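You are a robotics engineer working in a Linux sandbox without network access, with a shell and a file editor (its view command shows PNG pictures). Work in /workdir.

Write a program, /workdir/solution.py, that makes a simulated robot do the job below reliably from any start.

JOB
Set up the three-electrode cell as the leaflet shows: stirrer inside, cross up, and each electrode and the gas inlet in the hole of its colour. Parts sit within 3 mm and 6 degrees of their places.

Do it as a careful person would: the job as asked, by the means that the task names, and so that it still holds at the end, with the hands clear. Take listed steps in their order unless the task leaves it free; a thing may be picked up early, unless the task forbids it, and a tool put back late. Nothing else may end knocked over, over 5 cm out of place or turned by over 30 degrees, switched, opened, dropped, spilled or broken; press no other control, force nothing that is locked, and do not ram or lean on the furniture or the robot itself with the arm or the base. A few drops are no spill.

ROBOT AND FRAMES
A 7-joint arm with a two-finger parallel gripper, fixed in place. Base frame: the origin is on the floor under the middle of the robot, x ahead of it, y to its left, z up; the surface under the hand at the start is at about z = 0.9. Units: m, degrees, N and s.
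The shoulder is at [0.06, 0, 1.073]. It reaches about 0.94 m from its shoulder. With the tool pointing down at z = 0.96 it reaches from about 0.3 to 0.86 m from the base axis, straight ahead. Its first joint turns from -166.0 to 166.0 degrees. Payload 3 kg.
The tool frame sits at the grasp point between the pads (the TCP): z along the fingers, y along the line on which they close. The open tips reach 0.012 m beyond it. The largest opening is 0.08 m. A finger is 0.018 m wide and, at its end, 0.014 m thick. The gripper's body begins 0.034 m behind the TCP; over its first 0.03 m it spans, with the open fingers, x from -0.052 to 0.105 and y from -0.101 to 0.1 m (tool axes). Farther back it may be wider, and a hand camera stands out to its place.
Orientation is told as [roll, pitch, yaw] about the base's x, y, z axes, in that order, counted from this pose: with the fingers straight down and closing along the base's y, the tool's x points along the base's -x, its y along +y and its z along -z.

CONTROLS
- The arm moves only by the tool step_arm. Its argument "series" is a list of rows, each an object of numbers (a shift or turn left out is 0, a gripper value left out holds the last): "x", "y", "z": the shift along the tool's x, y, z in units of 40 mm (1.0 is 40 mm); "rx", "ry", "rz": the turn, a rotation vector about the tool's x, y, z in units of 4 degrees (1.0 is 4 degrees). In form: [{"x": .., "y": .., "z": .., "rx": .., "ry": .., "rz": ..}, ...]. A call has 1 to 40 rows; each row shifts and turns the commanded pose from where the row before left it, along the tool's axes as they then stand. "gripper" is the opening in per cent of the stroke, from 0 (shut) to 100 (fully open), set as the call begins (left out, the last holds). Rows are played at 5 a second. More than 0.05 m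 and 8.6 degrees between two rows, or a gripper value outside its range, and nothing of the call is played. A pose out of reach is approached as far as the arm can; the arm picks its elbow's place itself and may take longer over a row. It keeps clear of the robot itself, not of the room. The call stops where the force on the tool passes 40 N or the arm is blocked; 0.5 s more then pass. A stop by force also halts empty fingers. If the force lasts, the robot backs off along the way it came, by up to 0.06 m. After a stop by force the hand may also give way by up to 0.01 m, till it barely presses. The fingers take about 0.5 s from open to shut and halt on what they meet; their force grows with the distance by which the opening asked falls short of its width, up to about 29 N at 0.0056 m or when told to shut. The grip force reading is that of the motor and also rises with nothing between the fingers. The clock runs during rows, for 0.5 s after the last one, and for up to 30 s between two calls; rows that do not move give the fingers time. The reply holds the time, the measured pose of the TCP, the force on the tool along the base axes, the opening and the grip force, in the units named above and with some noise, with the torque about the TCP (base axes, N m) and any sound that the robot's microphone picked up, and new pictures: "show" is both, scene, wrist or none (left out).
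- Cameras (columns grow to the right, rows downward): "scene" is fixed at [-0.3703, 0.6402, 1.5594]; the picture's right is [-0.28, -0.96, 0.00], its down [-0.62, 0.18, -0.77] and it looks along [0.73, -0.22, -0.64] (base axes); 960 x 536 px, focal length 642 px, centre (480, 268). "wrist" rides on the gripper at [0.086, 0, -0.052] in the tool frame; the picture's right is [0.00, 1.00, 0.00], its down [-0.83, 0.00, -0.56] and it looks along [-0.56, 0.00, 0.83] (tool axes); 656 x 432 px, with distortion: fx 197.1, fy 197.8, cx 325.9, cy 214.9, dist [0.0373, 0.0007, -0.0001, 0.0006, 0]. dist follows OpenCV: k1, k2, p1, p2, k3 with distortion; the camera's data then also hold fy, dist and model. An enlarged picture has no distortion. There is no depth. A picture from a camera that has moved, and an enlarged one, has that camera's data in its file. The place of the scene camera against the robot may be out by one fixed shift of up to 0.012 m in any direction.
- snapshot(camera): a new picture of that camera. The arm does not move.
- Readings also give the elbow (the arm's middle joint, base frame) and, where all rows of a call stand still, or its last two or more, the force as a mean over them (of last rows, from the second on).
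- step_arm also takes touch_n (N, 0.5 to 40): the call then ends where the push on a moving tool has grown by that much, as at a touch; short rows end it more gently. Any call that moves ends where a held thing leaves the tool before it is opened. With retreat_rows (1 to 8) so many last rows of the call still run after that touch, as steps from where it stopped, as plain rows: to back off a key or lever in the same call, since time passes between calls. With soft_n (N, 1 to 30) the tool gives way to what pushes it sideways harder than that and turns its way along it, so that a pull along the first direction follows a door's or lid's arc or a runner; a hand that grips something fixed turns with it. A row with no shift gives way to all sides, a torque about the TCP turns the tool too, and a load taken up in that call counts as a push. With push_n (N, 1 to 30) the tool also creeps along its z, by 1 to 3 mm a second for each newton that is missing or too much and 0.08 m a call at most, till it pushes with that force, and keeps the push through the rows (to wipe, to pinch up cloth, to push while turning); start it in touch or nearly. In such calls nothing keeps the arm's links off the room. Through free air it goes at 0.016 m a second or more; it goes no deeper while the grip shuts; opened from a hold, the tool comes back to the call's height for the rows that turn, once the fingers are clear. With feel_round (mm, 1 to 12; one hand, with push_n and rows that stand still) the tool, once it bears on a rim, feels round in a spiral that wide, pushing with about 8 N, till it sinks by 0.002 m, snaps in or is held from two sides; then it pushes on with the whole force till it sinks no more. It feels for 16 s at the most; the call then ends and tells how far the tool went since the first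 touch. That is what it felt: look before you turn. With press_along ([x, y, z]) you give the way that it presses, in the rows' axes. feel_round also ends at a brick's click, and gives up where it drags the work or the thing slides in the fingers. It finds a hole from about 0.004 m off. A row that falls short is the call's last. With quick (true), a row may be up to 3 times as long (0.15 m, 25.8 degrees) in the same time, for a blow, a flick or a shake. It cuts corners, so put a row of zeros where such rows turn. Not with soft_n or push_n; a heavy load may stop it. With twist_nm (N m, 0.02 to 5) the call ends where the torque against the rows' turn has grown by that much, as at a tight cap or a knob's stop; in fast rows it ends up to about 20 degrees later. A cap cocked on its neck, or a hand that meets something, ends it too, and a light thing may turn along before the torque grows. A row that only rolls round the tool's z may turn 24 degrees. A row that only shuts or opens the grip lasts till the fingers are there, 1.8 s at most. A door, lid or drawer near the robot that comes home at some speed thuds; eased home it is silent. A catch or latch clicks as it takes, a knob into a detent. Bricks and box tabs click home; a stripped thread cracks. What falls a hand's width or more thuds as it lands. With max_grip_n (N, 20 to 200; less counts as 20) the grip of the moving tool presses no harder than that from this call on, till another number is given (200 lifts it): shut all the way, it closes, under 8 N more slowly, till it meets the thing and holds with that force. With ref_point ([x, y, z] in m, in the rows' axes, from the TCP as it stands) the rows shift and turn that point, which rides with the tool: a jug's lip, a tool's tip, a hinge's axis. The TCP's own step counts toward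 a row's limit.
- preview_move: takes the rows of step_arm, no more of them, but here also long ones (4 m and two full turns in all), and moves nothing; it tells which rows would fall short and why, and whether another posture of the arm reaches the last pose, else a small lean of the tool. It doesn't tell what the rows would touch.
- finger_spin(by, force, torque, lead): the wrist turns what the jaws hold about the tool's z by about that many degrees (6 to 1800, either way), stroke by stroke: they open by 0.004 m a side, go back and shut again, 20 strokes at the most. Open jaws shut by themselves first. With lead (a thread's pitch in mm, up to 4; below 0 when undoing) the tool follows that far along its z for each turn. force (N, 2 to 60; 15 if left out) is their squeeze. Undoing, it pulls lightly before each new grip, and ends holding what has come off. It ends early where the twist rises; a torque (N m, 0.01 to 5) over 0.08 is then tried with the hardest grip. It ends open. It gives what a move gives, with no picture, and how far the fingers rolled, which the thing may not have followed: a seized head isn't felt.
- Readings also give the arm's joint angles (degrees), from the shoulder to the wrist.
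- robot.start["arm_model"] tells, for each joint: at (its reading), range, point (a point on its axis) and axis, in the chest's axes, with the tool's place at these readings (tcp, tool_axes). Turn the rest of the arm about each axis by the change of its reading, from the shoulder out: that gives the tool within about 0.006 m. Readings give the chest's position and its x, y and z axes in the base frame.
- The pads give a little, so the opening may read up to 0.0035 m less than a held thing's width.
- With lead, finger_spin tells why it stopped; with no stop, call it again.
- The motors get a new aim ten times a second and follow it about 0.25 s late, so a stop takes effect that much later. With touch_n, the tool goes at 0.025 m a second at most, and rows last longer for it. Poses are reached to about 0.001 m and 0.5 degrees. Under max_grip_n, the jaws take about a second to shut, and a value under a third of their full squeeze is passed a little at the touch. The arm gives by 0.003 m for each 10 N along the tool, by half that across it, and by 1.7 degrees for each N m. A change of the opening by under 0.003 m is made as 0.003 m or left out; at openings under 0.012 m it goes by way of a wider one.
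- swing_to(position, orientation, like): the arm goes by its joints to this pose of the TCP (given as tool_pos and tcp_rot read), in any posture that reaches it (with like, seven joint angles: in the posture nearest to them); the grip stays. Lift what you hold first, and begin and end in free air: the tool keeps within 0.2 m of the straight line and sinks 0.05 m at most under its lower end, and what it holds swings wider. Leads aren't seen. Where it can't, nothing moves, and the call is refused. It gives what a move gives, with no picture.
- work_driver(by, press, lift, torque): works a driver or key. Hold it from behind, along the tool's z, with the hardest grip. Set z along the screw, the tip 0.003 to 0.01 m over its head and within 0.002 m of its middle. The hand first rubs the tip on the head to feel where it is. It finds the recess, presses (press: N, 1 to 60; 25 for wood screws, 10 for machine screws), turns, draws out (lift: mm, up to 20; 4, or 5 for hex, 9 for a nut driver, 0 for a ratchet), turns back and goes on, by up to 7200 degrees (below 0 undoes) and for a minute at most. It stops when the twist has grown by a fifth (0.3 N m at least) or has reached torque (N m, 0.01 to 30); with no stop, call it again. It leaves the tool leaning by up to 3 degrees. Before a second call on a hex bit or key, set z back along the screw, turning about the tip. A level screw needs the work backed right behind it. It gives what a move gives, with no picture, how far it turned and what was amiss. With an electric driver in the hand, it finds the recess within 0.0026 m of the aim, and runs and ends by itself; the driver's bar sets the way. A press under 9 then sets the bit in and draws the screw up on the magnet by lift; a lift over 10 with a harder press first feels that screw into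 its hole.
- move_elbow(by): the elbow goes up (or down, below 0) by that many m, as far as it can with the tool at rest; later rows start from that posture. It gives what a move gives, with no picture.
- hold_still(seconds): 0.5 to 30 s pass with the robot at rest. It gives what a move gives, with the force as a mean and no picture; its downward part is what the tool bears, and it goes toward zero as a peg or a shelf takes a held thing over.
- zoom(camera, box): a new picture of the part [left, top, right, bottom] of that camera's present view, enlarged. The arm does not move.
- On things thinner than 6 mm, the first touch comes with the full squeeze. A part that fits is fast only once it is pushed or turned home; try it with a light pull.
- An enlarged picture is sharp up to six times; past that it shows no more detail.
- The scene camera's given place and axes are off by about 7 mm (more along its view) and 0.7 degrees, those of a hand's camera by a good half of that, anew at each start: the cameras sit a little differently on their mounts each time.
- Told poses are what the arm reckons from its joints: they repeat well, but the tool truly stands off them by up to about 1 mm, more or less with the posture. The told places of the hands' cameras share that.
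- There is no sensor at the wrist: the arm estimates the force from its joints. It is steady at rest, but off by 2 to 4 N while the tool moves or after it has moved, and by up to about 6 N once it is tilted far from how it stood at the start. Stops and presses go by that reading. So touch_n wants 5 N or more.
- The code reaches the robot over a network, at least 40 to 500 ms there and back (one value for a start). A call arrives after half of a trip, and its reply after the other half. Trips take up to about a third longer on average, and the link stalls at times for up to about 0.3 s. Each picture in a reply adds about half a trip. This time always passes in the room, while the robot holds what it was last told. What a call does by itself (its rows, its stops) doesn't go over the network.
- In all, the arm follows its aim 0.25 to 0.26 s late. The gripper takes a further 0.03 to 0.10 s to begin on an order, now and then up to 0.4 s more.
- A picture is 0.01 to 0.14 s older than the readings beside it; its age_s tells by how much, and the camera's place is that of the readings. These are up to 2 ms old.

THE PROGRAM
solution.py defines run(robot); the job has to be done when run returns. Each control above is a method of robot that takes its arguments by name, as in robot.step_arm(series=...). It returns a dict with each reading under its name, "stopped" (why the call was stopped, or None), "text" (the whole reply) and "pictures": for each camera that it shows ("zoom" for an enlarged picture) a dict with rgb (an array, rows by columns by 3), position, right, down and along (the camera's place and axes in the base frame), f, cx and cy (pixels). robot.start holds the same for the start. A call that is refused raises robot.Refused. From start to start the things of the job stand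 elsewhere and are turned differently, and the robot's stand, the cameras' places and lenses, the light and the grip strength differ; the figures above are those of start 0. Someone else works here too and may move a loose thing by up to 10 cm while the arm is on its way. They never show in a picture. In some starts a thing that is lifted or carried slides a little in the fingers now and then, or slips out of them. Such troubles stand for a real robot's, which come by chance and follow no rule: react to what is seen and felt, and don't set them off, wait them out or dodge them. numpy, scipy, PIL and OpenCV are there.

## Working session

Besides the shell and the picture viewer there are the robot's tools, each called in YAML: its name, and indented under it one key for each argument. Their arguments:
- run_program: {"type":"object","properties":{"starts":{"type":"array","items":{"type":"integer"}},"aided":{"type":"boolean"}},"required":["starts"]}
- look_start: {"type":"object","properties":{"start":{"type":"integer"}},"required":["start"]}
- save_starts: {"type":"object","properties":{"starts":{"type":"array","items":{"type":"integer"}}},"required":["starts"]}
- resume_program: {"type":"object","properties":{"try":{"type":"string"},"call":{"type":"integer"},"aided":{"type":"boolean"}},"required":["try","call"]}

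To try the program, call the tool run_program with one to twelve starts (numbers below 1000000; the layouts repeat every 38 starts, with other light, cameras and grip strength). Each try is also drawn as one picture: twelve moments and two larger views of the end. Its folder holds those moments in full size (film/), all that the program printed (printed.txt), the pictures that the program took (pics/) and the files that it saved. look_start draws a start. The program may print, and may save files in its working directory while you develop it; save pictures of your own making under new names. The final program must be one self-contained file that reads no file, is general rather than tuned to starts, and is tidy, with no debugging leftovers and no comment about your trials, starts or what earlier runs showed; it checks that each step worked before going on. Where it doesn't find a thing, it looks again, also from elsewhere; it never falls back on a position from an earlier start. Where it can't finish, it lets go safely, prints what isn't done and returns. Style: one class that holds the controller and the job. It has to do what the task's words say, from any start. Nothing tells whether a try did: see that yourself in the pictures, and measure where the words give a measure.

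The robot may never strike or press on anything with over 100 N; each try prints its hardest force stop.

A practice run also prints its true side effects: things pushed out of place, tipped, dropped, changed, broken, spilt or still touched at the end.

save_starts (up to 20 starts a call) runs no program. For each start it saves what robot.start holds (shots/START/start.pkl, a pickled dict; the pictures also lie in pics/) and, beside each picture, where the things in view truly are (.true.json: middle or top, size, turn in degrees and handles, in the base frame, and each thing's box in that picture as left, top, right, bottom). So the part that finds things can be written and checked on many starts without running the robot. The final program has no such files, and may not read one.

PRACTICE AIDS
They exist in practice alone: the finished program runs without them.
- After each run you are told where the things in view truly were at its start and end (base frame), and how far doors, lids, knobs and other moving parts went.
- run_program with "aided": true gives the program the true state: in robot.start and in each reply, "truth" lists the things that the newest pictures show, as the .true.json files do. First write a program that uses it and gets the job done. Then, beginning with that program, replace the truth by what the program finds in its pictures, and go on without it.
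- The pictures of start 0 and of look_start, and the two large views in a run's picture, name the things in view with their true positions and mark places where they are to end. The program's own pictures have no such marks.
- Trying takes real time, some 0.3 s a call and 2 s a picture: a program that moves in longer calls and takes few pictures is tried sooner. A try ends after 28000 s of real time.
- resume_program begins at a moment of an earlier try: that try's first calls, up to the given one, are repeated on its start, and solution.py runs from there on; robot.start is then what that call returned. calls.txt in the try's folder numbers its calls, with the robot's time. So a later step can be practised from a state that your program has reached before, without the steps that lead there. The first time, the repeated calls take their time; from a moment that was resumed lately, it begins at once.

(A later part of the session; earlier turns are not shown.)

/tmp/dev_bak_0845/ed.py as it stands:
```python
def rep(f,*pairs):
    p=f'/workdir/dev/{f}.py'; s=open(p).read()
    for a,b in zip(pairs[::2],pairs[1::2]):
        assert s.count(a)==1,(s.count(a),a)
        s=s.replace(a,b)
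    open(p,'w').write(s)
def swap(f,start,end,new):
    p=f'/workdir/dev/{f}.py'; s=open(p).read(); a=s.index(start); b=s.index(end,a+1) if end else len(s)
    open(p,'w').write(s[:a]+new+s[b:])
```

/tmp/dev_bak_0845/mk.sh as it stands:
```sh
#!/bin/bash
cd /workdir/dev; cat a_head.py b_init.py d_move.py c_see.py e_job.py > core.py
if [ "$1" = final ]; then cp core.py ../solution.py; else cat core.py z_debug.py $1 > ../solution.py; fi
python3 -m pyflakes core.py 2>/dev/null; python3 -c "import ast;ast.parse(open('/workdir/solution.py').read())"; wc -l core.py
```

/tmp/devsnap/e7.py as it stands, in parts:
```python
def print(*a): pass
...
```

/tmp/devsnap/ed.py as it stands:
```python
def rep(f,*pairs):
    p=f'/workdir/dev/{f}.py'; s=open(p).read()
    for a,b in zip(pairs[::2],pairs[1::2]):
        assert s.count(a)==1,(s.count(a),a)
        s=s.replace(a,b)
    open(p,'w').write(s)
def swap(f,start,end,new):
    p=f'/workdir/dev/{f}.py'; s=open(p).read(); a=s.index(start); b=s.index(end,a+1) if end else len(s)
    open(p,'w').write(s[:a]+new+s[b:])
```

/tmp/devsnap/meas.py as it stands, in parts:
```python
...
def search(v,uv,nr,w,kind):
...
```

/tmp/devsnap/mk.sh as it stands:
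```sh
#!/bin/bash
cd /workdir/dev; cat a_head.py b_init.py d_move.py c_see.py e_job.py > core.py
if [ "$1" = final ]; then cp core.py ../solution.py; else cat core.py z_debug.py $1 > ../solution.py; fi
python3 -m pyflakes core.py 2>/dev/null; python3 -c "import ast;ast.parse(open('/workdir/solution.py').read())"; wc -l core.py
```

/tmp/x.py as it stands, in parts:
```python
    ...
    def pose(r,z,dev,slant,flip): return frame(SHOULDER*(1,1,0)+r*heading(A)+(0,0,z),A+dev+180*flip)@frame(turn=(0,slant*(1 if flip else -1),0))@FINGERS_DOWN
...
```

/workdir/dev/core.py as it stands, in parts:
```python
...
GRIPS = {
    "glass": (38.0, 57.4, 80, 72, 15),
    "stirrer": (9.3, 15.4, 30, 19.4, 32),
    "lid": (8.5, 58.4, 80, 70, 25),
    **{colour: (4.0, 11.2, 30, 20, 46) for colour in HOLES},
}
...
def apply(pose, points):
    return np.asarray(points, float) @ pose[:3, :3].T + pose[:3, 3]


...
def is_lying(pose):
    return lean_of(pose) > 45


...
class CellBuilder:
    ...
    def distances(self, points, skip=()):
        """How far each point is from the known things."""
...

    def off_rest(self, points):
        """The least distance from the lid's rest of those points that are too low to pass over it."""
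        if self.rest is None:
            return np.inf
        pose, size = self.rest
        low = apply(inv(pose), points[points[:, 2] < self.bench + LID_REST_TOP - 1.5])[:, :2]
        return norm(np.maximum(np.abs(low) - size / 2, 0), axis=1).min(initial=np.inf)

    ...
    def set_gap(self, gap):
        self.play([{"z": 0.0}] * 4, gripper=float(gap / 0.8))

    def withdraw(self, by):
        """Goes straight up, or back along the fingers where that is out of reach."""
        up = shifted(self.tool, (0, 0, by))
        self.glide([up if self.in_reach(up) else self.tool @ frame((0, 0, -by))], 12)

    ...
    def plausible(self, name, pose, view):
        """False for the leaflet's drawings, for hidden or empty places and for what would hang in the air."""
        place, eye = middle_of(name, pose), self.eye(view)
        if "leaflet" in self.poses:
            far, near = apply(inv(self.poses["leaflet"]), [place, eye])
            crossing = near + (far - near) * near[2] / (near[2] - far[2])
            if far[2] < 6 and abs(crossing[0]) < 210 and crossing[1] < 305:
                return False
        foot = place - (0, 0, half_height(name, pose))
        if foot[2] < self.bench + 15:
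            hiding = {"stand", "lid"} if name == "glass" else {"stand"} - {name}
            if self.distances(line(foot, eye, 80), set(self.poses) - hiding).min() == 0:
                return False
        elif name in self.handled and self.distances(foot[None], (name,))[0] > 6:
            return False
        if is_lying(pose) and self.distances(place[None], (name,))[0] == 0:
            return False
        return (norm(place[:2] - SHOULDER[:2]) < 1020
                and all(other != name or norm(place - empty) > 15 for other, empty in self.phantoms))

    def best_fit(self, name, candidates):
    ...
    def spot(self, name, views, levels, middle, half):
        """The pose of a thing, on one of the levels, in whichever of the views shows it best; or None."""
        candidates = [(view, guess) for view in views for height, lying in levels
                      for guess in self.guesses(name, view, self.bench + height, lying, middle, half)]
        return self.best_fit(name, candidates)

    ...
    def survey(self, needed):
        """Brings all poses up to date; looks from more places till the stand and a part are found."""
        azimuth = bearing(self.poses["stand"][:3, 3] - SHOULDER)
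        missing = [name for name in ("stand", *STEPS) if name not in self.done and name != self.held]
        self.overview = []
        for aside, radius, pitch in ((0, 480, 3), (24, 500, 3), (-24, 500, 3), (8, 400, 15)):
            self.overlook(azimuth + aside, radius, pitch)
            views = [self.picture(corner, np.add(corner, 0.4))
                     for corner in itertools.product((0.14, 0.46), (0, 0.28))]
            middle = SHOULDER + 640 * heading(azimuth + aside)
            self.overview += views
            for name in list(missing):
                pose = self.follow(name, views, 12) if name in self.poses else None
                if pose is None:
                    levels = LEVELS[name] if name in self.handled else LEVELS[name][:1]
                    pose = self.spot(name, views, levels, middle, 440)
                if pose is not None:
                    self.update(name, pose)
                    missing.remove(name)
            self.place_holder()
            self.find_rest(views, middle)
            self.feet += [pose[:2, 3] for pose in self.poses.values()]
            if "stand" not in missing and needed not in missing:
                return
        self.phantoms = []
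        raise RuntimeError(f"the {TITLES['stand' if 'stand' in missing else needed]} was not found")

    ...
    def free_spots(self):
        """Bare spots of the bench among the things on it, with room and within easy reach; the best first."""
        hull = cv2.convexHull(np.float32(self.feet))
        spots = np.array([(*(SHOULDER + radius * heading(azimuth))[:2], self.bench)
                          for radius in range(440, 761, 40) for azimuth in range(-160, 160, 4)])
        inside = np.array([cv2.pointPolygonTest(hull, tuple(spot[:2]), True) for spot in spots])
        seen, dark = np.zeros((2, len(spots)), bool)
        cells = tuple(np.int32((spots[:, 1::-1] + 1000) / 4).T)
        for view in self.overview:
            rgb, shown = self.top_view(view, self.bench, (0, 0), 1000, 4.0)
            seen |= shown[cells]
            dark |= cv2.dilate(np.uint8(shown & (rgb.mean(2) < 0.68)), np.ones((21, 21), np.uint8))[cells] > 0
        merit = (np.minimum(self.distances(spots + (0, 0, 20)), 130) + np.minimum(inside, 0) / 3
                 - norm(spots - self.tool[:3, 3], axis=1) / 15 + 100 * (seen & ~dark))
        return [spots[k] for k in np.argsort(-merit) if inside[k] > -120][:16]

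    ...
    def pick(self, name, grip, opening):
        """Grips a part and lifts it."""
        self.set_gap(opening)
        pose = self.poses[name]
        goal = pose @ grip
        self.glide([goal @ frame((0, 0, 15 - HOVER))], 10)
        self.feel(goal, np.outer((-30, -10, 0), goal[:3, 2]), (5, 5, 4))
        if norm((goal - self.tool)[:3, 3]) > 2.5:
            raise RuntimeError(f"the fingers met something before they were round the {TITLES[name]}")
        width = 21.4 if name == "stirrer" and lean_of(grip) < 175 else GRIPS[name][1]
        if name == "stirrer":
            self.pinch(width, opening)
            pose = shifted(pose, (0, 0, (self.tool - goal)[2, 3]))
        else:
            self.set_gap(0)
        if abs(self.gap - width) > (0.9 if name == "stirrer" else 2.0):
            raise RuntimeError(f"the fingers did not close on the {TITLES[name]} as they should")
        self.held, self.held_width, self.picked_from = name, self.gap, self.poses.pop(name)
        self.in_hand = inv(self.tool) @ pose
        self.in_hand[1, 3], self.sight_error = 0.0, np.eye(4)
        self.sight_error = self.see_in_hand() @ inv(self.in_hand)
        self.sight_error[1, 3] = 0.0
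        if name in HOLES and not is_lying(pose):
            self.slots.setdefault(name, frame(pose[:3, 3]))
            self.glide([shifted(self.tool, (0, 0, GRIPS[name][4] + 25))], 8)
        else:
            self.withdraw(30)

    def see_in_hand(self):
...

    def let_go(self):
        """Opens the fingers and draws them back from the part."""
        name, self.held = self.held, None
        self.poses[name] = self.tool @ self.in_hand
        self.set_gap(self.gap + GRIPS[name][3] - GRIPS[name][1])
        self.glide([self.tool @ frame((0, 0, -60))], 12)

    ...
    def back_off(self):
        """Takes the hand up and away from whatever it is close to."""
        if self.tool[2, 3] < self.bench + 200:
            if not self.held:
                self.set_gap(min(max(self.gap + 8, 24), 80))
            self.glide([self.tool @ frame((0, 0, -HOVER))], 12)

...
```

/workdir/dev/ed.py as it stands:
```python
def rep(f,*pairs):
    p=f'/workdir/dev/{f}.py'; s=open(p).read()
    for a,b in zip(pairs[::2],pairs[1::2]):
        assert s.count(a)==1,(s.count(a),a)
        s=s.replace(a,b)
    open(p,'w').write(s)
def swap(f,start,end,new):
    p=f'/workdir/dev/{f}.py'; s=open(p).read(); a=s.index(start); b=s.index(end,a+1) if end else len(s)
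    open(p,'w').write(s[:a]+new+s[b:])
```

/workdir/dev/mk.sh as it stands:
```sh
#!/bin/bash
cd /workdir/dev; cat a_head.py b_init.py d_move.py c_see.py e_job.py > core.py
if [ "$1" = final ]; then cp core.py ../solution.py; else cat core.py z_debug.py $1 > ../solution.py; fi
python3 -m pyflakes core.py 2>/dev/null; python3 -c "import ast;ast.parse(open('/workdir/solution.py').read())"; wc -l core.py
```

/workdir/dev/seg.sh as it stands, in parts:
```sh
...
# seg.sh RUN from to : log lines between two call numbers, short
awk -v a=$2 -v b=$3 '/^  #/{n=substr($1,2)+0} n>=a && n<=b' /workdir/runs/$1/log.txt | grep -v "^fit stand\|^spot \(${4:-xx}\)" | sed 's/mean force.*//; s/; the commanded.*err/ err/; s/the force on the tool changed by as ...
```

```bash
cd /workdir/dev; python3 - <<'E'
from ed import *
rep('e_job',
'''    def let_go(self):
        """Opens the fingers and draws them back from the part."""
        name, self.held = self.held, None
        self.poses[name] = self.tool @ self.in_hand
        self.set_gap(self.gap + GRIPS[name][3] - GRIPS[name][1])
''','''    def is_in_glass(self):
        """Whether both finger tips are inside the seated glass; they have to leave it shut, clear of its wall."""
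        tips = apply(self.tool, [(0, self.gap / 2, 12), (0, -self.gap / 2, 12)])
        return "glass" in self.done and self.distances(tips, set(self.poses) - {"glass"}).max() == 0

    def let_go(self):
        """Opens the fingers and draws them back from the part."""
        name, self.held = self.held, None
        self.poses[name] = self.tool @ self.in_hand
        self.set_gap(self.gap + GRIPS[name][3] - GRIPS[name][1])
        if self.is_in_glass():
            self.set_gap(0)
''',
'''                self.set_gap(min(max(self.gap + 8, 24), 80))
''','''                self.set_gap(0 if self.is_in_glass() else min(max(self.gap + 8, 24), 80))
''')
E
./mk.sh
```

```text
1467 core.py
```

run_program:
  starts: [203,1000,1001,1002,1003,1004,1005,1006,1007,1008,1009,1010]
  aided: true

```text
start 203: the program ran to its end; ended at 482 s after 300 calls; force stops 0; side effects: none; picture: runs/060_start203/film.png
truly, at the start (base frame, m): cell stand middle [0.397, 0.509, 0.957], turned 74.0 degrees; glass cell middle [0.445, 0.663, 0.93], turned 171.0 degrees; stirrer disc middle [0.338, 0.641, 0.907], turned 28.0 degrees; cell lid middle [0.194, 0.749, 0.913], turned 52.0 degrees; reference electrode middle [0.554, 0.439, 0.953], turned -18.0 degrees; working electrode middle [0.592, 0.426, 0.953], turned -18.0 degrees; gas inlet middle [0.63, 0.414, 0.954], turned -18.0 degrees; counter electrode middle [0.668, 0.401, 0.953], turned -18.0 degrees; electrode holder middle [0.611, 0.42, 0.93], turned -18.0 degrees
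truly, at the end (base frame, m): cell stand middle [0.46, 0.502, 0.957], turned 73.0 degrees; glass cell middle [0.467, 0.5, 0.96], turned 115.0 degrees; cell lid middle [0.453, 0.504, 0.992], turned 73.0 degrees; reference electrode middle [0.452, 0.491, 0.995], turned 55.0 degrees; working electrode middle [0.475, 0.485, 0.995], turned 61.0 degrees; gas inlet middle [0.459, 0.514, 0.996], turned 18.0 degrees; counter electrode middle [0.482, 0.507, 0.995], turned -70.0 degrees; electrode holder middle [0.611, 0.42, 0.93], turned -18.0 degrees
MOVED cell stand t15-17 cur None [63. -7.  0.] -1.0 0
Trouble: the views of the stand do not agree.
Trouble: the lid slipped out of the fingers.
The cell is set up.
cpu 47 t 481 calls 300

start 1000: the program ran to its end; ended at 428 s after 264 calls; force stops 0; side effects: none; picture: runs/060_start1000/film.png
truly, at the start (base frame, m): cell stand middle [0.426, 0.556, 0.957], turned 108.0 degrees; glass cell middle [0.507, 0.424, 0.93], turned -53.0 degrees; stirrer disc middle [0.244, 0.657, 0.907], turned 173.0 degrees; cell lid middle [0.386, 0.853, 0.915], turned 94.0 degrees; reference electrode middle [0.641, 0.475, 0.953], turned -55.0 degrees; working electrode middle [0.665, 0.442, 0.953], turned -55.0 degrees; gas inlet middle [0.688, 0.41, 0.954], turned -55.0 degrees; counter electrode middle [0.711, 0.377, 0.953], turned -55.0 degrees
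truly, at the end (base frame, m): cell stand middle [0.426, 0.556, 0.957], turned 108.0 degrees; glass cell middle [0.433, 0.559, 0.96], turned -49.0 degrees; stirrer disc middle [0.433, 0.559, 0.94], turned -71.0 degrees; cell lid middle [0.419, 0.554, 0.992], turned 109.0 degrees; reference electrode middle [0.425, 0.544, 0.995], turned -36.0 degrees; working electrode middle [0.449, 0.552, 0.995], turned 49.0 degrees; gas inlet middle [0.418, 0.567, 0.996], turned -67.0 degrees; counter electrode middle [0.441, 0.575, 0.995], turned -71.0 degrees
draw lid [-68.8 -38.9] 0.0 slant 45
The cell is set up.
cpu 40 t 428 calls 264

start 1001: the program ran to its end; ended at 348 s after 243 calls; force stops 0; side effects: none; picture: runs/060_start1001/film.png
truly, at the start (base frame, m): cell stand middle [0.397, 0.509, 0.957], turned 74.0 degrees; glass cell middle [0.445, 0.663, 0.93], turned 171.0 degrees; stirrer disc middle [0.338, 0.641, 0.907], turned 28.0 degrees; cell lid middle [0.194, 0.749, 0.913], turned 52.0 degrees; reference electrode middle [0.554, 0.439, 0.953], turned -18.0 degrees; working electrode middle [0.592, 0.426, 0.953], turned -18.0 degrees; gas inlet middle [0.63, 0.414, 0.954], turned -18.0 degrees; counter electrode middle [0.668, 0.401, 0.953], turned -18.0 degrees
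truly, at the end (base frame, m): cell stand middle [0.397, 0.509, 0.957], turned 74.0 degrees; glass cell middle [0.404, 0.507, 0.96], turned 117.0 degrees; stirrer disc middle [0.404, 0.507, 0.94], turned 71.0 degrees; cell lid middle [0.39, 0.511, 0.992], turned 75.0 degrees; reference electrode middle [0.39, 0.499, 0.995], turned 48.0 degrees; working electrode middle [0.413, 0.493, 0.995], turned 52.0 degrees; gas inlet middle [0.395, 0.522, 0.996], turned 17.0 degrees; counter electrode middle [0.419, 0.516, 0.995], turned -68.0 degrees; electrode holder middle [0.611, 0.42, 0.93], turned -18.0 degrees
The cell is set up.
cpu 35 t 348 calls 243

start 1002: the program ran to its end; ended at 418 s after 273 calls; force stops 0; side effects: none; picture: runs/060_start1002/film.png
truly, at the start (base frame, m): cell stand middle [0.269, 0.663, 0.957], turned 140.0 degrees; glass cell middle [0.448, 0.664, 0.93], turned 98.0 degrees; stirrer disc middle [0.33, 0.801, 0.907], turned 125.0 degrees; cell lid middle [0.108, 0.722, 0.909], turned -109.0 degrees; reference electrode middle [0.35, 0.527, 0.953], turned -17.0 degrees; working electrode middle [0.388, 0.515, 0.953], turned -17.0 degrees; gas inlet middle [0.426, 0.503, 0.954], turned -17.0 degrees; counter electrode middle [0.464, 0.491, 0.953], turned -17.0 degrees
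truly, at the end (base frame, m): cell stand middle [0.269, 0.663, 0.957], turned 140.0 degrees; glass cell middle [0.273, 0.668, 0.96], turned 109.0 degrees; stirrer disc middle [0.273, 0.668, 0.94], turned -43.0 degrees; cell lid middle [0.264, 0.656, 0.992], turned 140.0 degrees; reference electrode middle [0.275, 0.651, 0.995], turned 117.0 degrees; working electrode middle [0.291, 0.669, 0.995], turned -78.0 degrees; gas inlet middle [0.257, 0.666, 0.996], turned 67.0 degrees; counter electrode middle [0.272, 0.684, 0.995], turned -24.0 degrees; electrode holder middle [0.407, 0.509, 0.93], turned -17.0 degrees
relay stirrer
The cell is set up.
cpu 37 t 418 calls 273

start 1003: the program ran to its end; ended at 346 s after 241 calls; force stops 0; side effects: none; picture: runs/060_start1003/film.png
truly, at the start (base frame, m): cell stand middle [0.368, 0.429, 0.957], turned -141.0 degrees; glass cell middle [0.247, 0.502, 0.93], turned -36.0 degrees; stirrer disc middle [0.177, 0.419, 0.907], turned -102.0 degrees; cell lid middle [0.161, 0.622, 0.915], turned -65.0 degrees; reference electrode middle [0.433, 0.311, 0.953], turned -56.0 degrees; working electrode middle [0.455, 0.278, 0.953], turned -56.0 degrees; gas inlet middle [0.478, 0.245, 0.954], turned -56.0 degrees; counter electrode middle [0.5, 0.212, 0.953], turned -56.0 degrees; electrode holder middle [0.466, 0.262, 0.93], turned -56.0 degrees; electrode cell leaflet middle [0.536, 0.607, 1.033], turned -45.0 degrees; lid rest middle [0.175, 0.655, 0.903], turned -67.0 degrees
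truly, at the end (base frame, m): cell stand middle [0.368, 0.429, 0.957], turned -141.0 degrees; glass cell middle [0.364, 0.434, 0.96], turned -22.0 degrees; stirrer disc middle [0.364, 0.434, 0.94], turned -141.0 degrees; cell lid middle [0.373, 0.423, 0.992], turned -140.0 degrees; reference electrode middle [0.38, 0.433, 0.995], turned -97.0 degrees; working electrode middle [0.365, 0.451, 0.995], turned -21.0 degrees; gas inlet middle [0.361, 0.417, 0.996], turned -46.0 degrees; counter electrode middle [0.346, 0.436, 0.995], turned 49.0 degrees; electrode cell leaflet middle [0.536, 0.607, 1.033], turned -45.0 degrees; electrode holder middle [0.467, 0.261, 0.93], turned -56.0 degrees
The cell is set up.
cpu 34 t 346 calls 241

start 1004: the program ran to its end; ended at 359 s after 245 calls; force stops 0; side effects: none; picture: runs/060_start1004/film.png
truly, at the start (base frame, m): cell stand middle [0.443, 0.44, 0.957], turned 109.0 degrees; glass cell middle [0.339, 0.551, 0.93], turned 11.0 degrees; stirrer disc middle [0.226, 0.526, 0.907], turned -34.0 degrees; cell lid middle [0.268, 0.743, 0.909], turned -104.0 degrees; reference electrode middle [0.527, 0.284, 0.953], turned -33.0 degrees; working electrode middle [0.561, 0.263, 0.953], turned -33.0 degrees; gas inlet middle [0.594, 0.241, 0.954], turned -33.0 degrees; counter electrode middle [0.628, 0.22, 0.953], turned -33.0 degrees; electrode holder middle [0.578, 0.252, 0.93], turned -33.0 degrees
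truly, at the end (base frame, m): cell stand middle [0.443, 0.44, 0.957], turned 109.0 degrees; glass cell middle [0.45, 0.442, 0.96], turned -6.0 degrees; stirrer disc middle [0.45, 0.443, 0.94], turned -71.0 degrees; cell lid middle [0.436, 0.437, 0.992], turned 108.0 degrees; reference electrode middle [0.442, 0.427, 0.995], turned 76.0 degrees; working electrode middle [0.465, 0.434, 0.995], turned 80.0 degrees; gas inlet middle [0.435, 0.45, 0.996], turned 36.0 degrees; counter electrode middle [0.458, 0.457, 0.995], turned -34.0 degrees; electrode cell leaflet middle [0.587, 0.582, 1.033], turned -46.0 degrees; electrode holder middle [0.578, 0.252, 0.93], turned -33.0 degrees
The cell is set up.
cpu 34 t 359 calls 245

start 1005: the program ran to its end; ended at 370 s after 243 calls; force stops 0; side effects: none; picture: runs/060_start1005/film.png
truly, at the start (base frame, m): cell stand middle [0.397, 0.519, 0.957], turned 23.0 degrees; glass cell middle [0.296, 0.686, 0.93], turned -42.0 degrees; stirrer disc middle [0.139, 0.569, 0.907], turned -48.0 degrees; cell lid middle [0.229, 0.61, 0.909], turned -25.0 degrees; reference electrode middle [0.445, 0.377, 0.953], turned -45.0 degrees; working electrode middle [0.474, 0.348, 0.953], turned -45.0 degrees; gas inlet middle [0.502, 0.32, 0.954], turned -45.0 degrees; counter electrode middle [0.53, 0.292, 0.953], turned -45.0 degrees; electrode holder middle [0.488, 0.334, 0.93], turned -45.0 degrees
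truly, at the end (base frame, m): cell stand middle [0.397, 0.519, 0.957], turned 23.0 degrees; glass cell middle [0.4, 0.512, 0.96], turned -45.0 degrees; stirrer disc middle [0.4, 0.512, 0.94], turned -69.0 degrees; cell lid middle [0.394, 0.526, 0.992], turned 23.0 degrees; reference electrode middle [0.384, 0.519, 0.995], turned -123.0 degrees; working electrode middle [0.393, 0.497, 0.995], turned -27.0 degrees; gas inlet middle [0.406, 0.528, 0.996], turned -58.0 degrees; counter electrode middle [0.415, 0.506, 0.995], turned 33.0 degrees; electrode holder middle [0.487, 0.334, 0.93], turned -45.0 degrees; electrode cell leaflet middle [0.586, 0.655, 1.033], turned -39.0 degrees
The cell is set up.
cpu 35 t 370 calls 243

start 1006: the program ran to its end; ended at 584 s after 239 calls; force stops 0; side effects: none; picture: runs/060_start1006/film.png
truly, at the start (base frame, m): cell stand middle [0.275, 0.441, 0.957], turned 149.0 degrees; glass cell middle [0.34, 0.616, 0.93], turned 121.0 degrees; stirrer disc middle [0.084, 0.754, 0.907], turned 110.0 degrees; cell lid middle [0.13, 0.489, 0.909], turned -30.0 degrees; reference electrode middle [0.45, 0.507, 0.953], turned -60.0 degrees; working electrode middle [0.47, 0.473, 0.953], turned -60.0 degrees; gas inlet middle [0.49, 0.438, 0.954], turned -60.0 degrees; counter electrode middle [0.509, 0.403, 0.953], turned -60.0 degrees
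truly, at the end (base frame, m): cell stand middle [0.275, 0.441, 0.957], turned 149.0 degrees; glass cell middle [0.279, 0.448, 0.96], turned 135.0 degrees; stirrer disc middle [0.093, 0.719, 0.907], turned -31.0 degrees; cell lid middle [0.13, 0.489, 0.909], turned -30.0 degrees; reference electrode middle [0.45, 0.507, 0.953], turned -60.0 degrees; working electrode middle [0.47, 0.473, 0.953], turned -60.0 degrees; gas inlet middle [0.49, 0.438, 0.954], turned -60.0 degrees; counter electrode middle [0.509, 0.403, 0.953], turned -60.0 degrees; electrode holder middle [0.48, 0.455, 0.93], turned -60.0 degrees; electrode cell leaflet middle [0.564, 0.614, 1.033], turned -44.0 degrees; lid rest middle [0.172, 0.695, 0.903], turned -45.0 degrees
Trouble: the stirrer slipped out of the fingers.
Trouble: the stirrer is not where it was.
Trouble: the arm did not get where it was sent.
Not in place: stirrer, lid, gas inlet, reference electrode, counter electrode, working electrode.
cpu 247 t 584 calls 239

start 1007: the program ran to its end; ended at 393 s after 243 calls; force stops 0; side effects: none; picture: runs/060_start1007/film.png
truly, at the start (base frame, m): cell stand middle [0.427, 0.494, 0.957], turned 40.0 degrees; glass cell middle [0.303, 0.616, 0.93], turned -60.0 degrees; stirrer disc middle [0.315, 0.407, 0.907], turned 91.0 degrees; cell lid middle [0.207, 0.529, 0.909], turned 97.0 degrees; reference electrode middle [0.477, 0.345, 0.953], turned -44.0 degrees; working electrode middle [0.506, 0.317, 0.953], turned -44.0 degrees; gas inlet middle [0.535, 0.289, 0.954], turned -44.0 degrees; counter electrode middle [0.563, 0.261, 0.953], turned -44.0 degrees; electrode holder middle [0.52, 0.303, 0.93], turned -44.0 degrees
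truly, at the end (base frame, m): cell stand middle [0.427, 0.494, 0.957], turned 40.0 degrees; glass cell middle [0.432, 0.489, 0.96], turned -159.0 degrees; stirrer disc middle [0.431, 0.49, 0.94], turned 131.0 degrees; cell lid middle [0.422, 0.5, 0.992], turned 40.0 degrees; reference electrode middle [0.415, 0.49, 0.995], turned 7.0 degrees; working electrode middle [0.431, 0.472, 0.995], turned -8.0 degrees; gas inlet middle [0.434, 0.506, 0.996], turned 82.0 degrees; counter electrode middle [0.449, 0.488, 0.995], turned 52.0 degrees; electrode holder middle [0.52, 0.303, 0.93], turned -44.0 degrees; electrode cell leaflet middle [0.632, 0.619, 1.033], turned -48.0 degrees
The cell is set up.
cpu 37 t 392 calls 243

start 1008: the program ran to its end; ended at 427 s after 261 calls; force stops 0; side effects: none; picture: runs/060_start1008/film.png
truly, at the start (base frame, m): cell stand middle [0.25, 0.402, 0.957], turned 175.0 degrees; glass cell middle [0.183, 0.616, 0.93], turned 58.0 degrees; stirrer disc middle [0.003, 0.594, 0.907], turned 109.0 degrees; cell lid middle [0.129, 0.509, 0.909], turned 97.0 degrees; reference electrode middle [0.35, 0.509, 0.953], turned -45.0 degrees; working electrode middle [0.378, 0.481, 0.953], turned -45.0 degrees; gas inlet middle [0.406, 0.453, 0.954], turned -45.0 degrees; counter electrode middle [0.434, 0.425, 0.953], turned -45.0 degrees; electrode holder middle [0.392, 0.467, 0.93], turned -45.0 degrees
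truly, at the end (base frame, m): cell stand middle [0.273, 0.351, 0.957], turned 179.0 degrees; glass cell middle [0.273, 0.358, 0.96], turned 48.0 degrees; stirrer disc middle [0.273, 0.359, 0.94], turned 89.0 degrees; cell lid middle [0.272, 0.343, 0.992], turned 180.0 degrees; reference electrode middle [0.284, 0.346, 0.995], turned -136.0 degrees; working electrode middle [0.284, 0.37, 0.995], turned -71.0 degrees; gas inlet middle [0.26, 0.346, 0.996], turned 45.0 degrees; counter electrode middle [0.26, 0.37, 0.995], turned -10.0 degrees; electrode holder middle [0.392, 0.467, 0.93], turned -45.0 degrees; electrode cell leaflet middle [0.471, 0.665, 1.033], turned -59.0 degrees
MOVED cell stand t15-17 cur None [ 18. -41.   0.] 4.0 0
MOVED cell stand t17-17 cur None [ 4. -8.  0.] 0.0 0
Trouble: the views of the stand do not agree.
feel glass
The cell is set up.
cpu 38 t 427 calls 261

start 1009: the program ran to its end; ended at 388 s after 241 calls; force stops 0; side effects: none; picture: runs/060_start1009/film.png
truly, at the start (base frame, m): cell stand middle [0.416, 0.329, 0.957], turned 34.0 degrees; glass cell middle [0.136, 0.538, 0.93], turned 76.0 degrees; stirrer disc middle [0.319, 0.654, 0.907], turned 152.0 degrees; cell lid middle [0.344, 0.531, 0.909], turned 141.0 degrees; reference electrode middle [0.542, 0.416, 0.953], turned -40.0 degrees; working electrode middle [0.572, 0.39, 0.953], turned -40.0 degrees; gas inlet middle [0.603, 0.365, 0.954], turned -40.0 degrees; counter electrode middle [0.633, 0.339, 0.953], turned -40.0 degrees; lid rest middle [0.207, 0.73, 0.903], turned -45.0 degrees
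truly, at the end (base frame, m): cell stand middle [0.416, 0.329, 0.957], turned 34.0 degrees; glass cell middle [0.42, 0.324, 0.96], turned -35.0 degrees; stirrer disc middle [0.42, 0.323, 0.94], turned -146.0 degrees; cell lid middle [0.412, 0.336, 0.992], turned 35.0 degrees; reference electrode middle [0.404, 0.327, 0.995], turned 6.0 degrees; working electrode middle [0.418, 0.307, 0.995], turned -11.0 degrees; gas inlet middle [0.424, 0.34, 0.996], turned 64.0 degrees; counter electrode middle [0.437, 0.321, 0.995], turned 49.0 degrees; electrode holder middle [0.587, 0.378, 0.93], turned -40.0 degrees; electrode cell leaflet middle [0.548, 0.66, 1.033], turned -44.0 degrees
The cell is set up.
cpu 34 t 387 calls 241

start 1010: the program ran to its end; ended at 475 s after 300 calls; force stops 0; side effects: none; picture: runs/060_start1010/film.png
truly, at the start (base frame, m): cell stand middle [0.302, 0.502, 0.957], turned 25.0 degrees; glass cell middle [0.417, 0.302, 0.93], turned 30.0 degrees; stirrer disc middle [0.399, 0.428, 0.907], turned 168.0 degrees; cell lid middle [0.393, 0.806, 0.912], turned -64.0 degrees; reference electrode middle [0.469, 0.455, 0.953], turned -44.0 degrees; working electrode middle [0.498, 0.427, 0.953], turned -44.0 degrees; gas inlet middle [0.526, 0.4, 0.954], turned -44.0 degrees; counter electrode middle [0.555, 0.372, 0.953], turned -44.0 degrees
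truly, at the end (base frame, m): cell stand middle [0.302, 0.502, 0.957], turned 25.0 degrees; glass cell middle [0.306, 0.496, 0.96], turned 60.0 degrees; stirrer disc middle [0.306, 0.495, 0.94], turned -154.0 degrees; cell lid middle [0.3, 0.509, 0.992], turned 26.0 degrees; reference electrode middle [0.29, 0.501, 0.995], turned 82.0 degrees; working electrode middle [0.301, 0.48, 0.995], turned -24.0 degrees; gas inlet middle [0.312, 0.512, 0.996], turned -54.0 degrees; counter electrode middle [0.323, 0.49, 0.995], turned 26.0 degrees; electrode holder middle [0.512, 0.414, 0.93], turned -44.0 degrees; lid rest middle [0.356, 0.715, 0.903], turned -33.0 degrees; electrode cell leaflet middle [0.636, 0.534, 1.033], turned -46.0 degrees
relay stirrer
Trouble: the stirrer slipped out of the fingers.
draw stirrer [ 2. -1.] -0.0 slant 0
relay lid
The cell is set up.
cpu 53 t 475 calls 300
```

```bash
cd /workdir/dev; awk '/===== stirrer/{f=1} f' ../runs/060_start1006/log.txt | grep -v "^spot \(lid\|yellow\|blue\|red\|green\|stand\)" | sed 's/mean force.*//; s/; the commanded.*err/ err/; s/the force on the tool changed by as much as was asked/TOUCH/; s/  */ /g; s/'"'"'//g; s/rows //' | cut -c1-200 | sed -n '6,44p'
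```

```text
spot stirrer [55] 3 ERR -0.8 0.5 0.2 a0.7 lean 0.0/0
 #56 t112 3 [ 83.2 754.8 991.1] [-0.1, 0.1, 65.5] F [-3.0, 1.8, -0.6] w 0.0796 0.0 err [ 0.2 -0.1 -0.4] [-0.1 -0.1 -0.2]
grip stirrer r 755 roll -23 slant 0 30 True room 42.3
spot stirrer [57] 4 ERR -0.8 0.2 0.2 a0.6 lean 0.0/0
fit stirrer [55, 57] share 0.79 moved [ 0.2 -0.1 0.2] ERR -0.7 -0.1 0.6 a0.2 lean 1.3/0
fit stirrer [55, 57] share 0.79 moved [ 0. -0. 0.] ERR -0.9 0.1 0.6 a0.4 lean 0.1/0
 #58 t115 4 {gripper: 37.5} [ 83.2 754.9 991. ] [-0.1, 0.1, 65.4] F [-3.0, 1.9, -0.6] w 0.0299 0.1 
 #59 t116 3 [ 83.4 753.8 977.4] [-0.1, 0.1, 65.4] F [-1.5, 1.2, 0.7] w 0.0299 0.0 err [-0.2 0.5 0.5] [-0. -0.1 -0. ]
 #60 t119 7 {touch_n: 7.0} [ 82.4 754.5 951.4] [-0.1, 0.1, 65.4] F [-4.2, 0.7, 0.5] w 0.0299 0.1 err [ 0.1 -0.7 -0.5] [ 0. -0. -0.]
 #61 t120 5 {touch_n: 7.0} [ 83.7 754.1 931.9] [-0.1, 0.1, 65.4] F [-0.8, 1.6, 1.8] w 0.0299 0.1 err [0.2 0.6 0. ] [ 0. -0. -0.]
 #62 t122 4 {touch_n: 7.0} [ 82.8 753.8 922.1] [-0.1, 0.1, 65.5] F [-2.6, 1.6, 2.1] w 0.0299 0.1 err [-0.4 -0.1 0.2] [-0. 0. 0.1]
 #63 t124 4 {gripper: 17.5} [ 82.4 754.2 921.8] [0.2, -0.1, 65.5] F [-1.8, 1.3, 0.9] w 0.0153 20.7 
 #64 t126 4 {gripper: 25.499999999999996} [ 82.5 754.2 922.7] [0.2, -0.1, 65.5] F [-2.9, 2.1, -0.2] w 0.0204 0.2 
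 #65 t128 4 {gripper: 17.5} [ 82.5 754.2 922.7] [0.2, -0.1, 65.5] F [-2.8, 2.2, 0.0] w 0.0153 20.5 
stirrer prior ERR -0.5 -0.6 1.4 a0.4 lean 0.1/0
 #66 t130 4 [ 82.7 754.4 951.8] [0.2, -0.1, 65.5] F [-1.1, 1.3, -0.3] w 0.0153 20.9 err [ 0.3 0.1 -0.9] [ 0. -0. -0.]
 #67 t132 28 [134.9 672.5 952.1] [-0.1, 0.0, 99.3] F [-2.5, 1.4, 0.2] w 0.0146 0.0 stopped in row 6: the held thing left the tool; the commanded pose is now the measured one
PRINT Trouble: the stirrer slipped out of the fingers.
 #68 t134 4 {gripper: 30.0} [134.6 672.8 952.5] [-0.1, 0.0, 99.2] F [-1.6, 1.7, 0.4] w 0.0245 0.1 
 #69 t136 7 [ 134.8 672.1 1022.1] [-0.1, 0.0, 99.2] F [-3.3, 0.1, -0.5] w 0.0245 0.0 err [-0.7 0.2 -0.4] [-0. -0. -0.]
===== stirrer
 #70 t139 10 [ 309.4 507. 1269.8] [0.0, 2.9, 64.2] F [-0.8, -0.2, -1.7] w 0.0245 0.0 err [ 0.9 -0.1 0.1] [-0. 0.1 0.3]
spot stirrer [71, 72, 73, 74] 288 ERR None
 #75 t153 7 [ 82.2 584.4 1269.7] [0.0, 3.1, 87.9] F [-0.8, 1.8, -1.0] w 0.0245 0.1 err [ 0.7 -0.2 -0. ] [ 0. -0.1 -0. ]
spot stirrer [76, 77, 78, 79] 288 ERR -301.1 -207.6 1.5 a22.7 lean 32.7/180
 #80 t168 16 [-261.2 445.9 1007.4] [1.5, 22.8, 172.0] F [-1.3, 0.8, -0.9] w 0.0245 0.2 err [0.5 0.3 0.7] [ 0.2 -0.1 -0.2]
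 #81 t170 4 {gripper: 100.0} [-261. 446. 1007.5] [1.5, 22.7, 172.0] F [-1.0, 0.7, -0.7] w 0.0799 0.1 
spot stirrer [82] 6 ERR None
PRINT Trouble: the stirrer is not where it was.
 #83 t173 4 {gripper: 100.0} [-261. 446. 1007.5] [1.5, 22.7, 172.0] F [-1.4, 0.6, -0.7] w 0.0799 0.0 
 #84 t175 7 [-287. 450.8 1072.8] [1.5, 22.7, 172.0] F [-2.7, 0.4, -2.3] w 0.0799 0.0 err [-0.8 -0.7 0.4] [-0. -0. -0.]
===== stirrer
 #85 t180 20 [ 309.3 507.8 1268.7] [0.1, 3.0, 64.0] F [-2.2, 0.0, -0.8] w 0.0799 0.0 err [ 1.6 -0.6 -1. ] [ 0.1 -0. 0.1]
spot stirrer [86, 87, 88, 89] 288 ERR None
 #90 t192 7 [ 81.8 583.8 1270.1] [-0.3, 3.1, 88.0] F [-2.0, -0.6, 0.9] w 0.0799 0.0 err [ 0. -0.7 0.3] [-0.3 -0.1 0.1]
spot stirrer [91, 92, 93, 94] 288 ERR -265.0 -111.3 0.4 a-15.9 lean 23.2/180
 #95 t205 11 [-245.2 590.3 1013.3] [2.9, 12.8, 124.5] F [-3.0, -0.3, 0.6] w 0.0799 0.0 err [ 0.6 -0.5 0.9] [ 0.1 0.2 -0. ]
 #96 t206 4 {gripper: 100.0} [-245.2 590.3 1013.3] [2.9, 12.8, 124.5] F [-2.5, 0.3, 0.6] w 0.0799 0.1 
spot stirrer [97] 1 ERR None
```

```bash
cd /workdir/runs; for f in $(grep -l "slipped out" 0*/log.txt); do grep -B1 "slipped out" $f | paste - - - | sed "s|^|${f%%/*} |" | python3 -c "
import sys,re
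for l in sys.stdin:
    m=re.search(r'#(\d+) t(\d+) rows (\d+).*?\[([^\]]*)\] \[',l); w=re.search(r'the (\w+ ?\w*) slipped',l); r=re.search(r'in row (\d+)',l)
    if m and w: print(l.split()[0],w.group(1),'call',m.group(1),'rows',m.group(3),'at',r and r.group(1),'z',m.group(4).split()[2])
"; done | sort -k2,2 -s; grep -l "slipped out" 0*/printed.txt | while read f; do d=${f%%/*}; [ -f $d/log.txt ] || echo $d $(grep "slipped out" $f); done; ls -d 0* | wc -l
```

```text
038_start61 counter electrode call 201 rows 10 at 6 z 1022.2
028_start14 gas inlet call 199 rows 10 at 7 z 1027.5
012_start4 glass call 33 rows 33 at 5 z 1090.4
015_start12 glass call 33 rows 4 at None z 980.6
015_start15 glass call 50 rows 9 at 5 z 1035.
015_start6 glass call 33 rows 4 at 4 z 982.7
029_start12 glass call 36 rows 10 at 4 z 1010.1
031_start49 glass call 298 rows 20 at 6 z 1020.4
031_start49 glass call 447 rows 4 at 4 z 980.4
032_start49 glass call 59 rows 8 at 7 z 1034.8
036_start26 glass call 36 rows 30 at 8 z 979.3
013_start5 lid call 103 rows 14 at 4 z 1012.3
028_start4 lid call 109 rows 4 at 4 z 953.7
030_start1 lid call 161 rows 4 at 4 z 951.4
031_start40 lid call 127 rows 32 at 5 z 958.1
038_start63 lid call 98 rows 29 at 4 z 956.8
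038_start74 lid call 126 rows 4 at 4 z 957.5
038_start74 lid call 146 rows 4 at 4 z 955.7
060_start203 lid call 115 rows 4 at 4 z 955.7
060_start203 lid call 135 rows 4 at 4 z 952.5
018_start14 reference electrode call 191 rows 10 at 7 z 1029.
036_start26 reference electrode call 180 rows 10 at 8 z 1034.6
031_start43 stirrer call 117 rows 4 at 2 z 941.3
036_start24 stirrer call 67 rows 14 at 14 z 946.
036_start68 stirrer call 110 rows 4 at 2 z 938.4
038_start60 stirrer call 67 rows 25 at 10 z 945.
053_start229 stirrer call 114 rows 24 at 13 z 1009.6
054_start47 stirrer call 80 rows 2 at 2 z 936.6
060_start1006 stirrer call 67 rows 28 at 6 z 952.1
060_start1010 stirrer call 67 rows 25 at 17 z 945.1
030_start12 working electrode call 312 rows 10 at 7 z 1025.6
033_start26 Trouble: the lid slipped out of the fingers.
037_start100 Trouble: the lid slipped out of the fingers.
037_start35 Trouble: the glass slipped out of the fingers.
037_start96 Trouble: the lid slipped out of the fingers. Trouble: the lid slipped out of the fingers.
043_start203 Trouble: the lid slipped out of the fingers.
043_start216 Trouble: the glass slipped out of the fingers.
043_start218 Trouble: the lid slipped out of the fingers.
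239
```

```bash
cd /workdir/dev; python3 - <<'E'
from ed import *
rep('e_job',
'''            self.withdraw(30)
''','''            self.withdraw(13 if name == "stirrer" else 30)
''',
'''        """Grips a part and lifts it."""
''','''        """Grips a part and lifts it: the stirrer only just over the lid's rest, as a fall may turn it over."""
''',
'''            self.feet += [pose[:2, 3] for pose in self.poses.values()]
''','''            self.feet += [pose[:2, 3] for name, pose in self.poses.items() if name not in self.handled]
''',
'''        hull = cv2.convexHull(np.float32(self.feet))
''','',
'''        inside = np.array([cv2.pointPolygonTest(hull, tuple(spot[:2]), True) for spot in spots])
''','''        inside = self.within_work(spots)
''')
rep('d_move',
'''    def off_rest(self, points):''','''    def within_work(self, points):
        """How far each point lies inside the patch of bench on which the things were found; below 0 outside it."""
        hull = cv2.convexHull(np.float32(self.feet))
        return np.array([cv2.pointPolygonTest(hull, tuple(point[:2]), True) for point in points])

    def off_rest(self, points):''')
rep('c_see',
'''        if is_lying(pose) and self.distances(place[None], (name,))[0] == 0:
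            return False
''','''        if is_lying(pose) and self.distances(place[None], (name,))[0] == 0:
            return False
        if name in self.handled and not is_lying(pose) and self.within_work([place])[0] < -180:
            return False
''',
'''        """False for the leaflet's drawings, for hidden or empty places and for what would hang in the air."""''',
'''        """False for the leaflet's drawings, for hidden, empty or far places and for what would hang in the air."""''')
E
./mk.sh; awk 'length>120' core.py; grep -n "did not get" -B3 ../runs/060_start1006/log.txt | sed 's/  */ /g' | cut -c1-330 | head -8
cat > /workdir/solution.py <<'E'
import numpy as np
def run(robot):
    robot.step_arm(series=[{'z':-13/80}]*2)
    for k in range(4):
        s=(1,-1)[k%2]
        r=robot.step_arm(series=[{'x':0.45*s,'rz':-1.2*s}]*6)
        if r['stopped'] or r['finger_force']<2: break
    print(k,r['stopped'],r['tool_pos'])
    robot.step_arm(series=[{'z':-0.8}]*4)
    r=robot.snapshot(camera='scene'); print([(t['centre'],t['tilt']) for t in r['truth'] if t['name']=='stirrer disc'])
E
```

```text
1473 core.py
139- #115 t255 rows 9 [ 206.3 445. 1253. ] [-0.1, 15.0, 72.1] F [-2.8, -0.1, 1.1] w 0.0799 0.0 err [-1.1 -0.4 -0.9] [-0.1 0. 0.2]
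140-spot stirrer [116, 117, 118, 119] 223 ERR -228.3 -281.6 1.9 a25.3 lean 13.4/180
141- #120 t270 rows 14 [-131. 395.1 1047.9] [-1.1, 21.9, 139.0] F [-2.3, 0.7, -2.6] w 0.0799 0.0 out of reach, approached as far as the arm can: row 11 (row 11: the arm would meet the robot's body; short by 0.012 m and 2.0 degrees) err [-62.2 56.4 22.4] [ 6.1 1.1 -13.4]
142:PRINT Trouble: the arm did not get where it was sent.
```

resume_program:
  try: "060_start1006"
  call: 65
  aided: true

```text
start 1006: the program ran to its end; ended at 133 s after 4 calls; force stops 0; side effects: none; picture: runs/061_start1006/film.png
truly, at the start (base frame, m): cell stand middle [0.275, 0.441, 0.957], turned 149.0 degrees; glass cell middle [0.34, 0.616, 0.93], turned 121.0 degrees; stirrer disc middle [0.084, 0.754, 0.907], turned 110.0 degrees; cell lid middle [0.13, 0.489, 0.909], turned -30.0 degrees; reference electrode middle [0.45, 0.507, 0.953], turned -60.0 degrees; working electrode middle [0.47, 0.473, 0.953], turned -60.0 degrees; gas inlet middle [0.49, 0.438, 0.954], turned -60.0 degrees; counter electrode middle [0.509, 0.403, 0.953], turned -60.0 degrees
truly, at the end (base frame, m): cell stand middle [0.275, 0.441, 0.957], turned 149.0 degrees; glass cell middle [0.279, 0.448, 0.96], turned 135.0 degrees; stirrer disc middle [0.062, 0.683, 0.907], turned 131.0 degrees; cell lid middle [0.13, 0.489, 0.909], turned -30.0 degrees; reference electrode middle [0.45, 0.507, 0.953], turned -60.0 degrees; working electrode middle [0.47, 0.473, 0.953], turned -60.0 degrees; gas inlet middle [0.49, 0.438, 0.954], turned -60.0 degrees; counter electrode middle [0.509, 0.403, 0.953], turned -60.0 degrees; lid rest middle [0.172, 0.695, 0.903], turned -45.0 degrees
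0 stopped in row 6: the held thing left the tool; the commanded pose is now the measured one [0.0591, 0.6496, 0.9353]
[([0.062, 0.683, 0.907], 0)]
```

```bash
cd /workdir/dev; ./mk.sh
```

```text
1473 core.py
```

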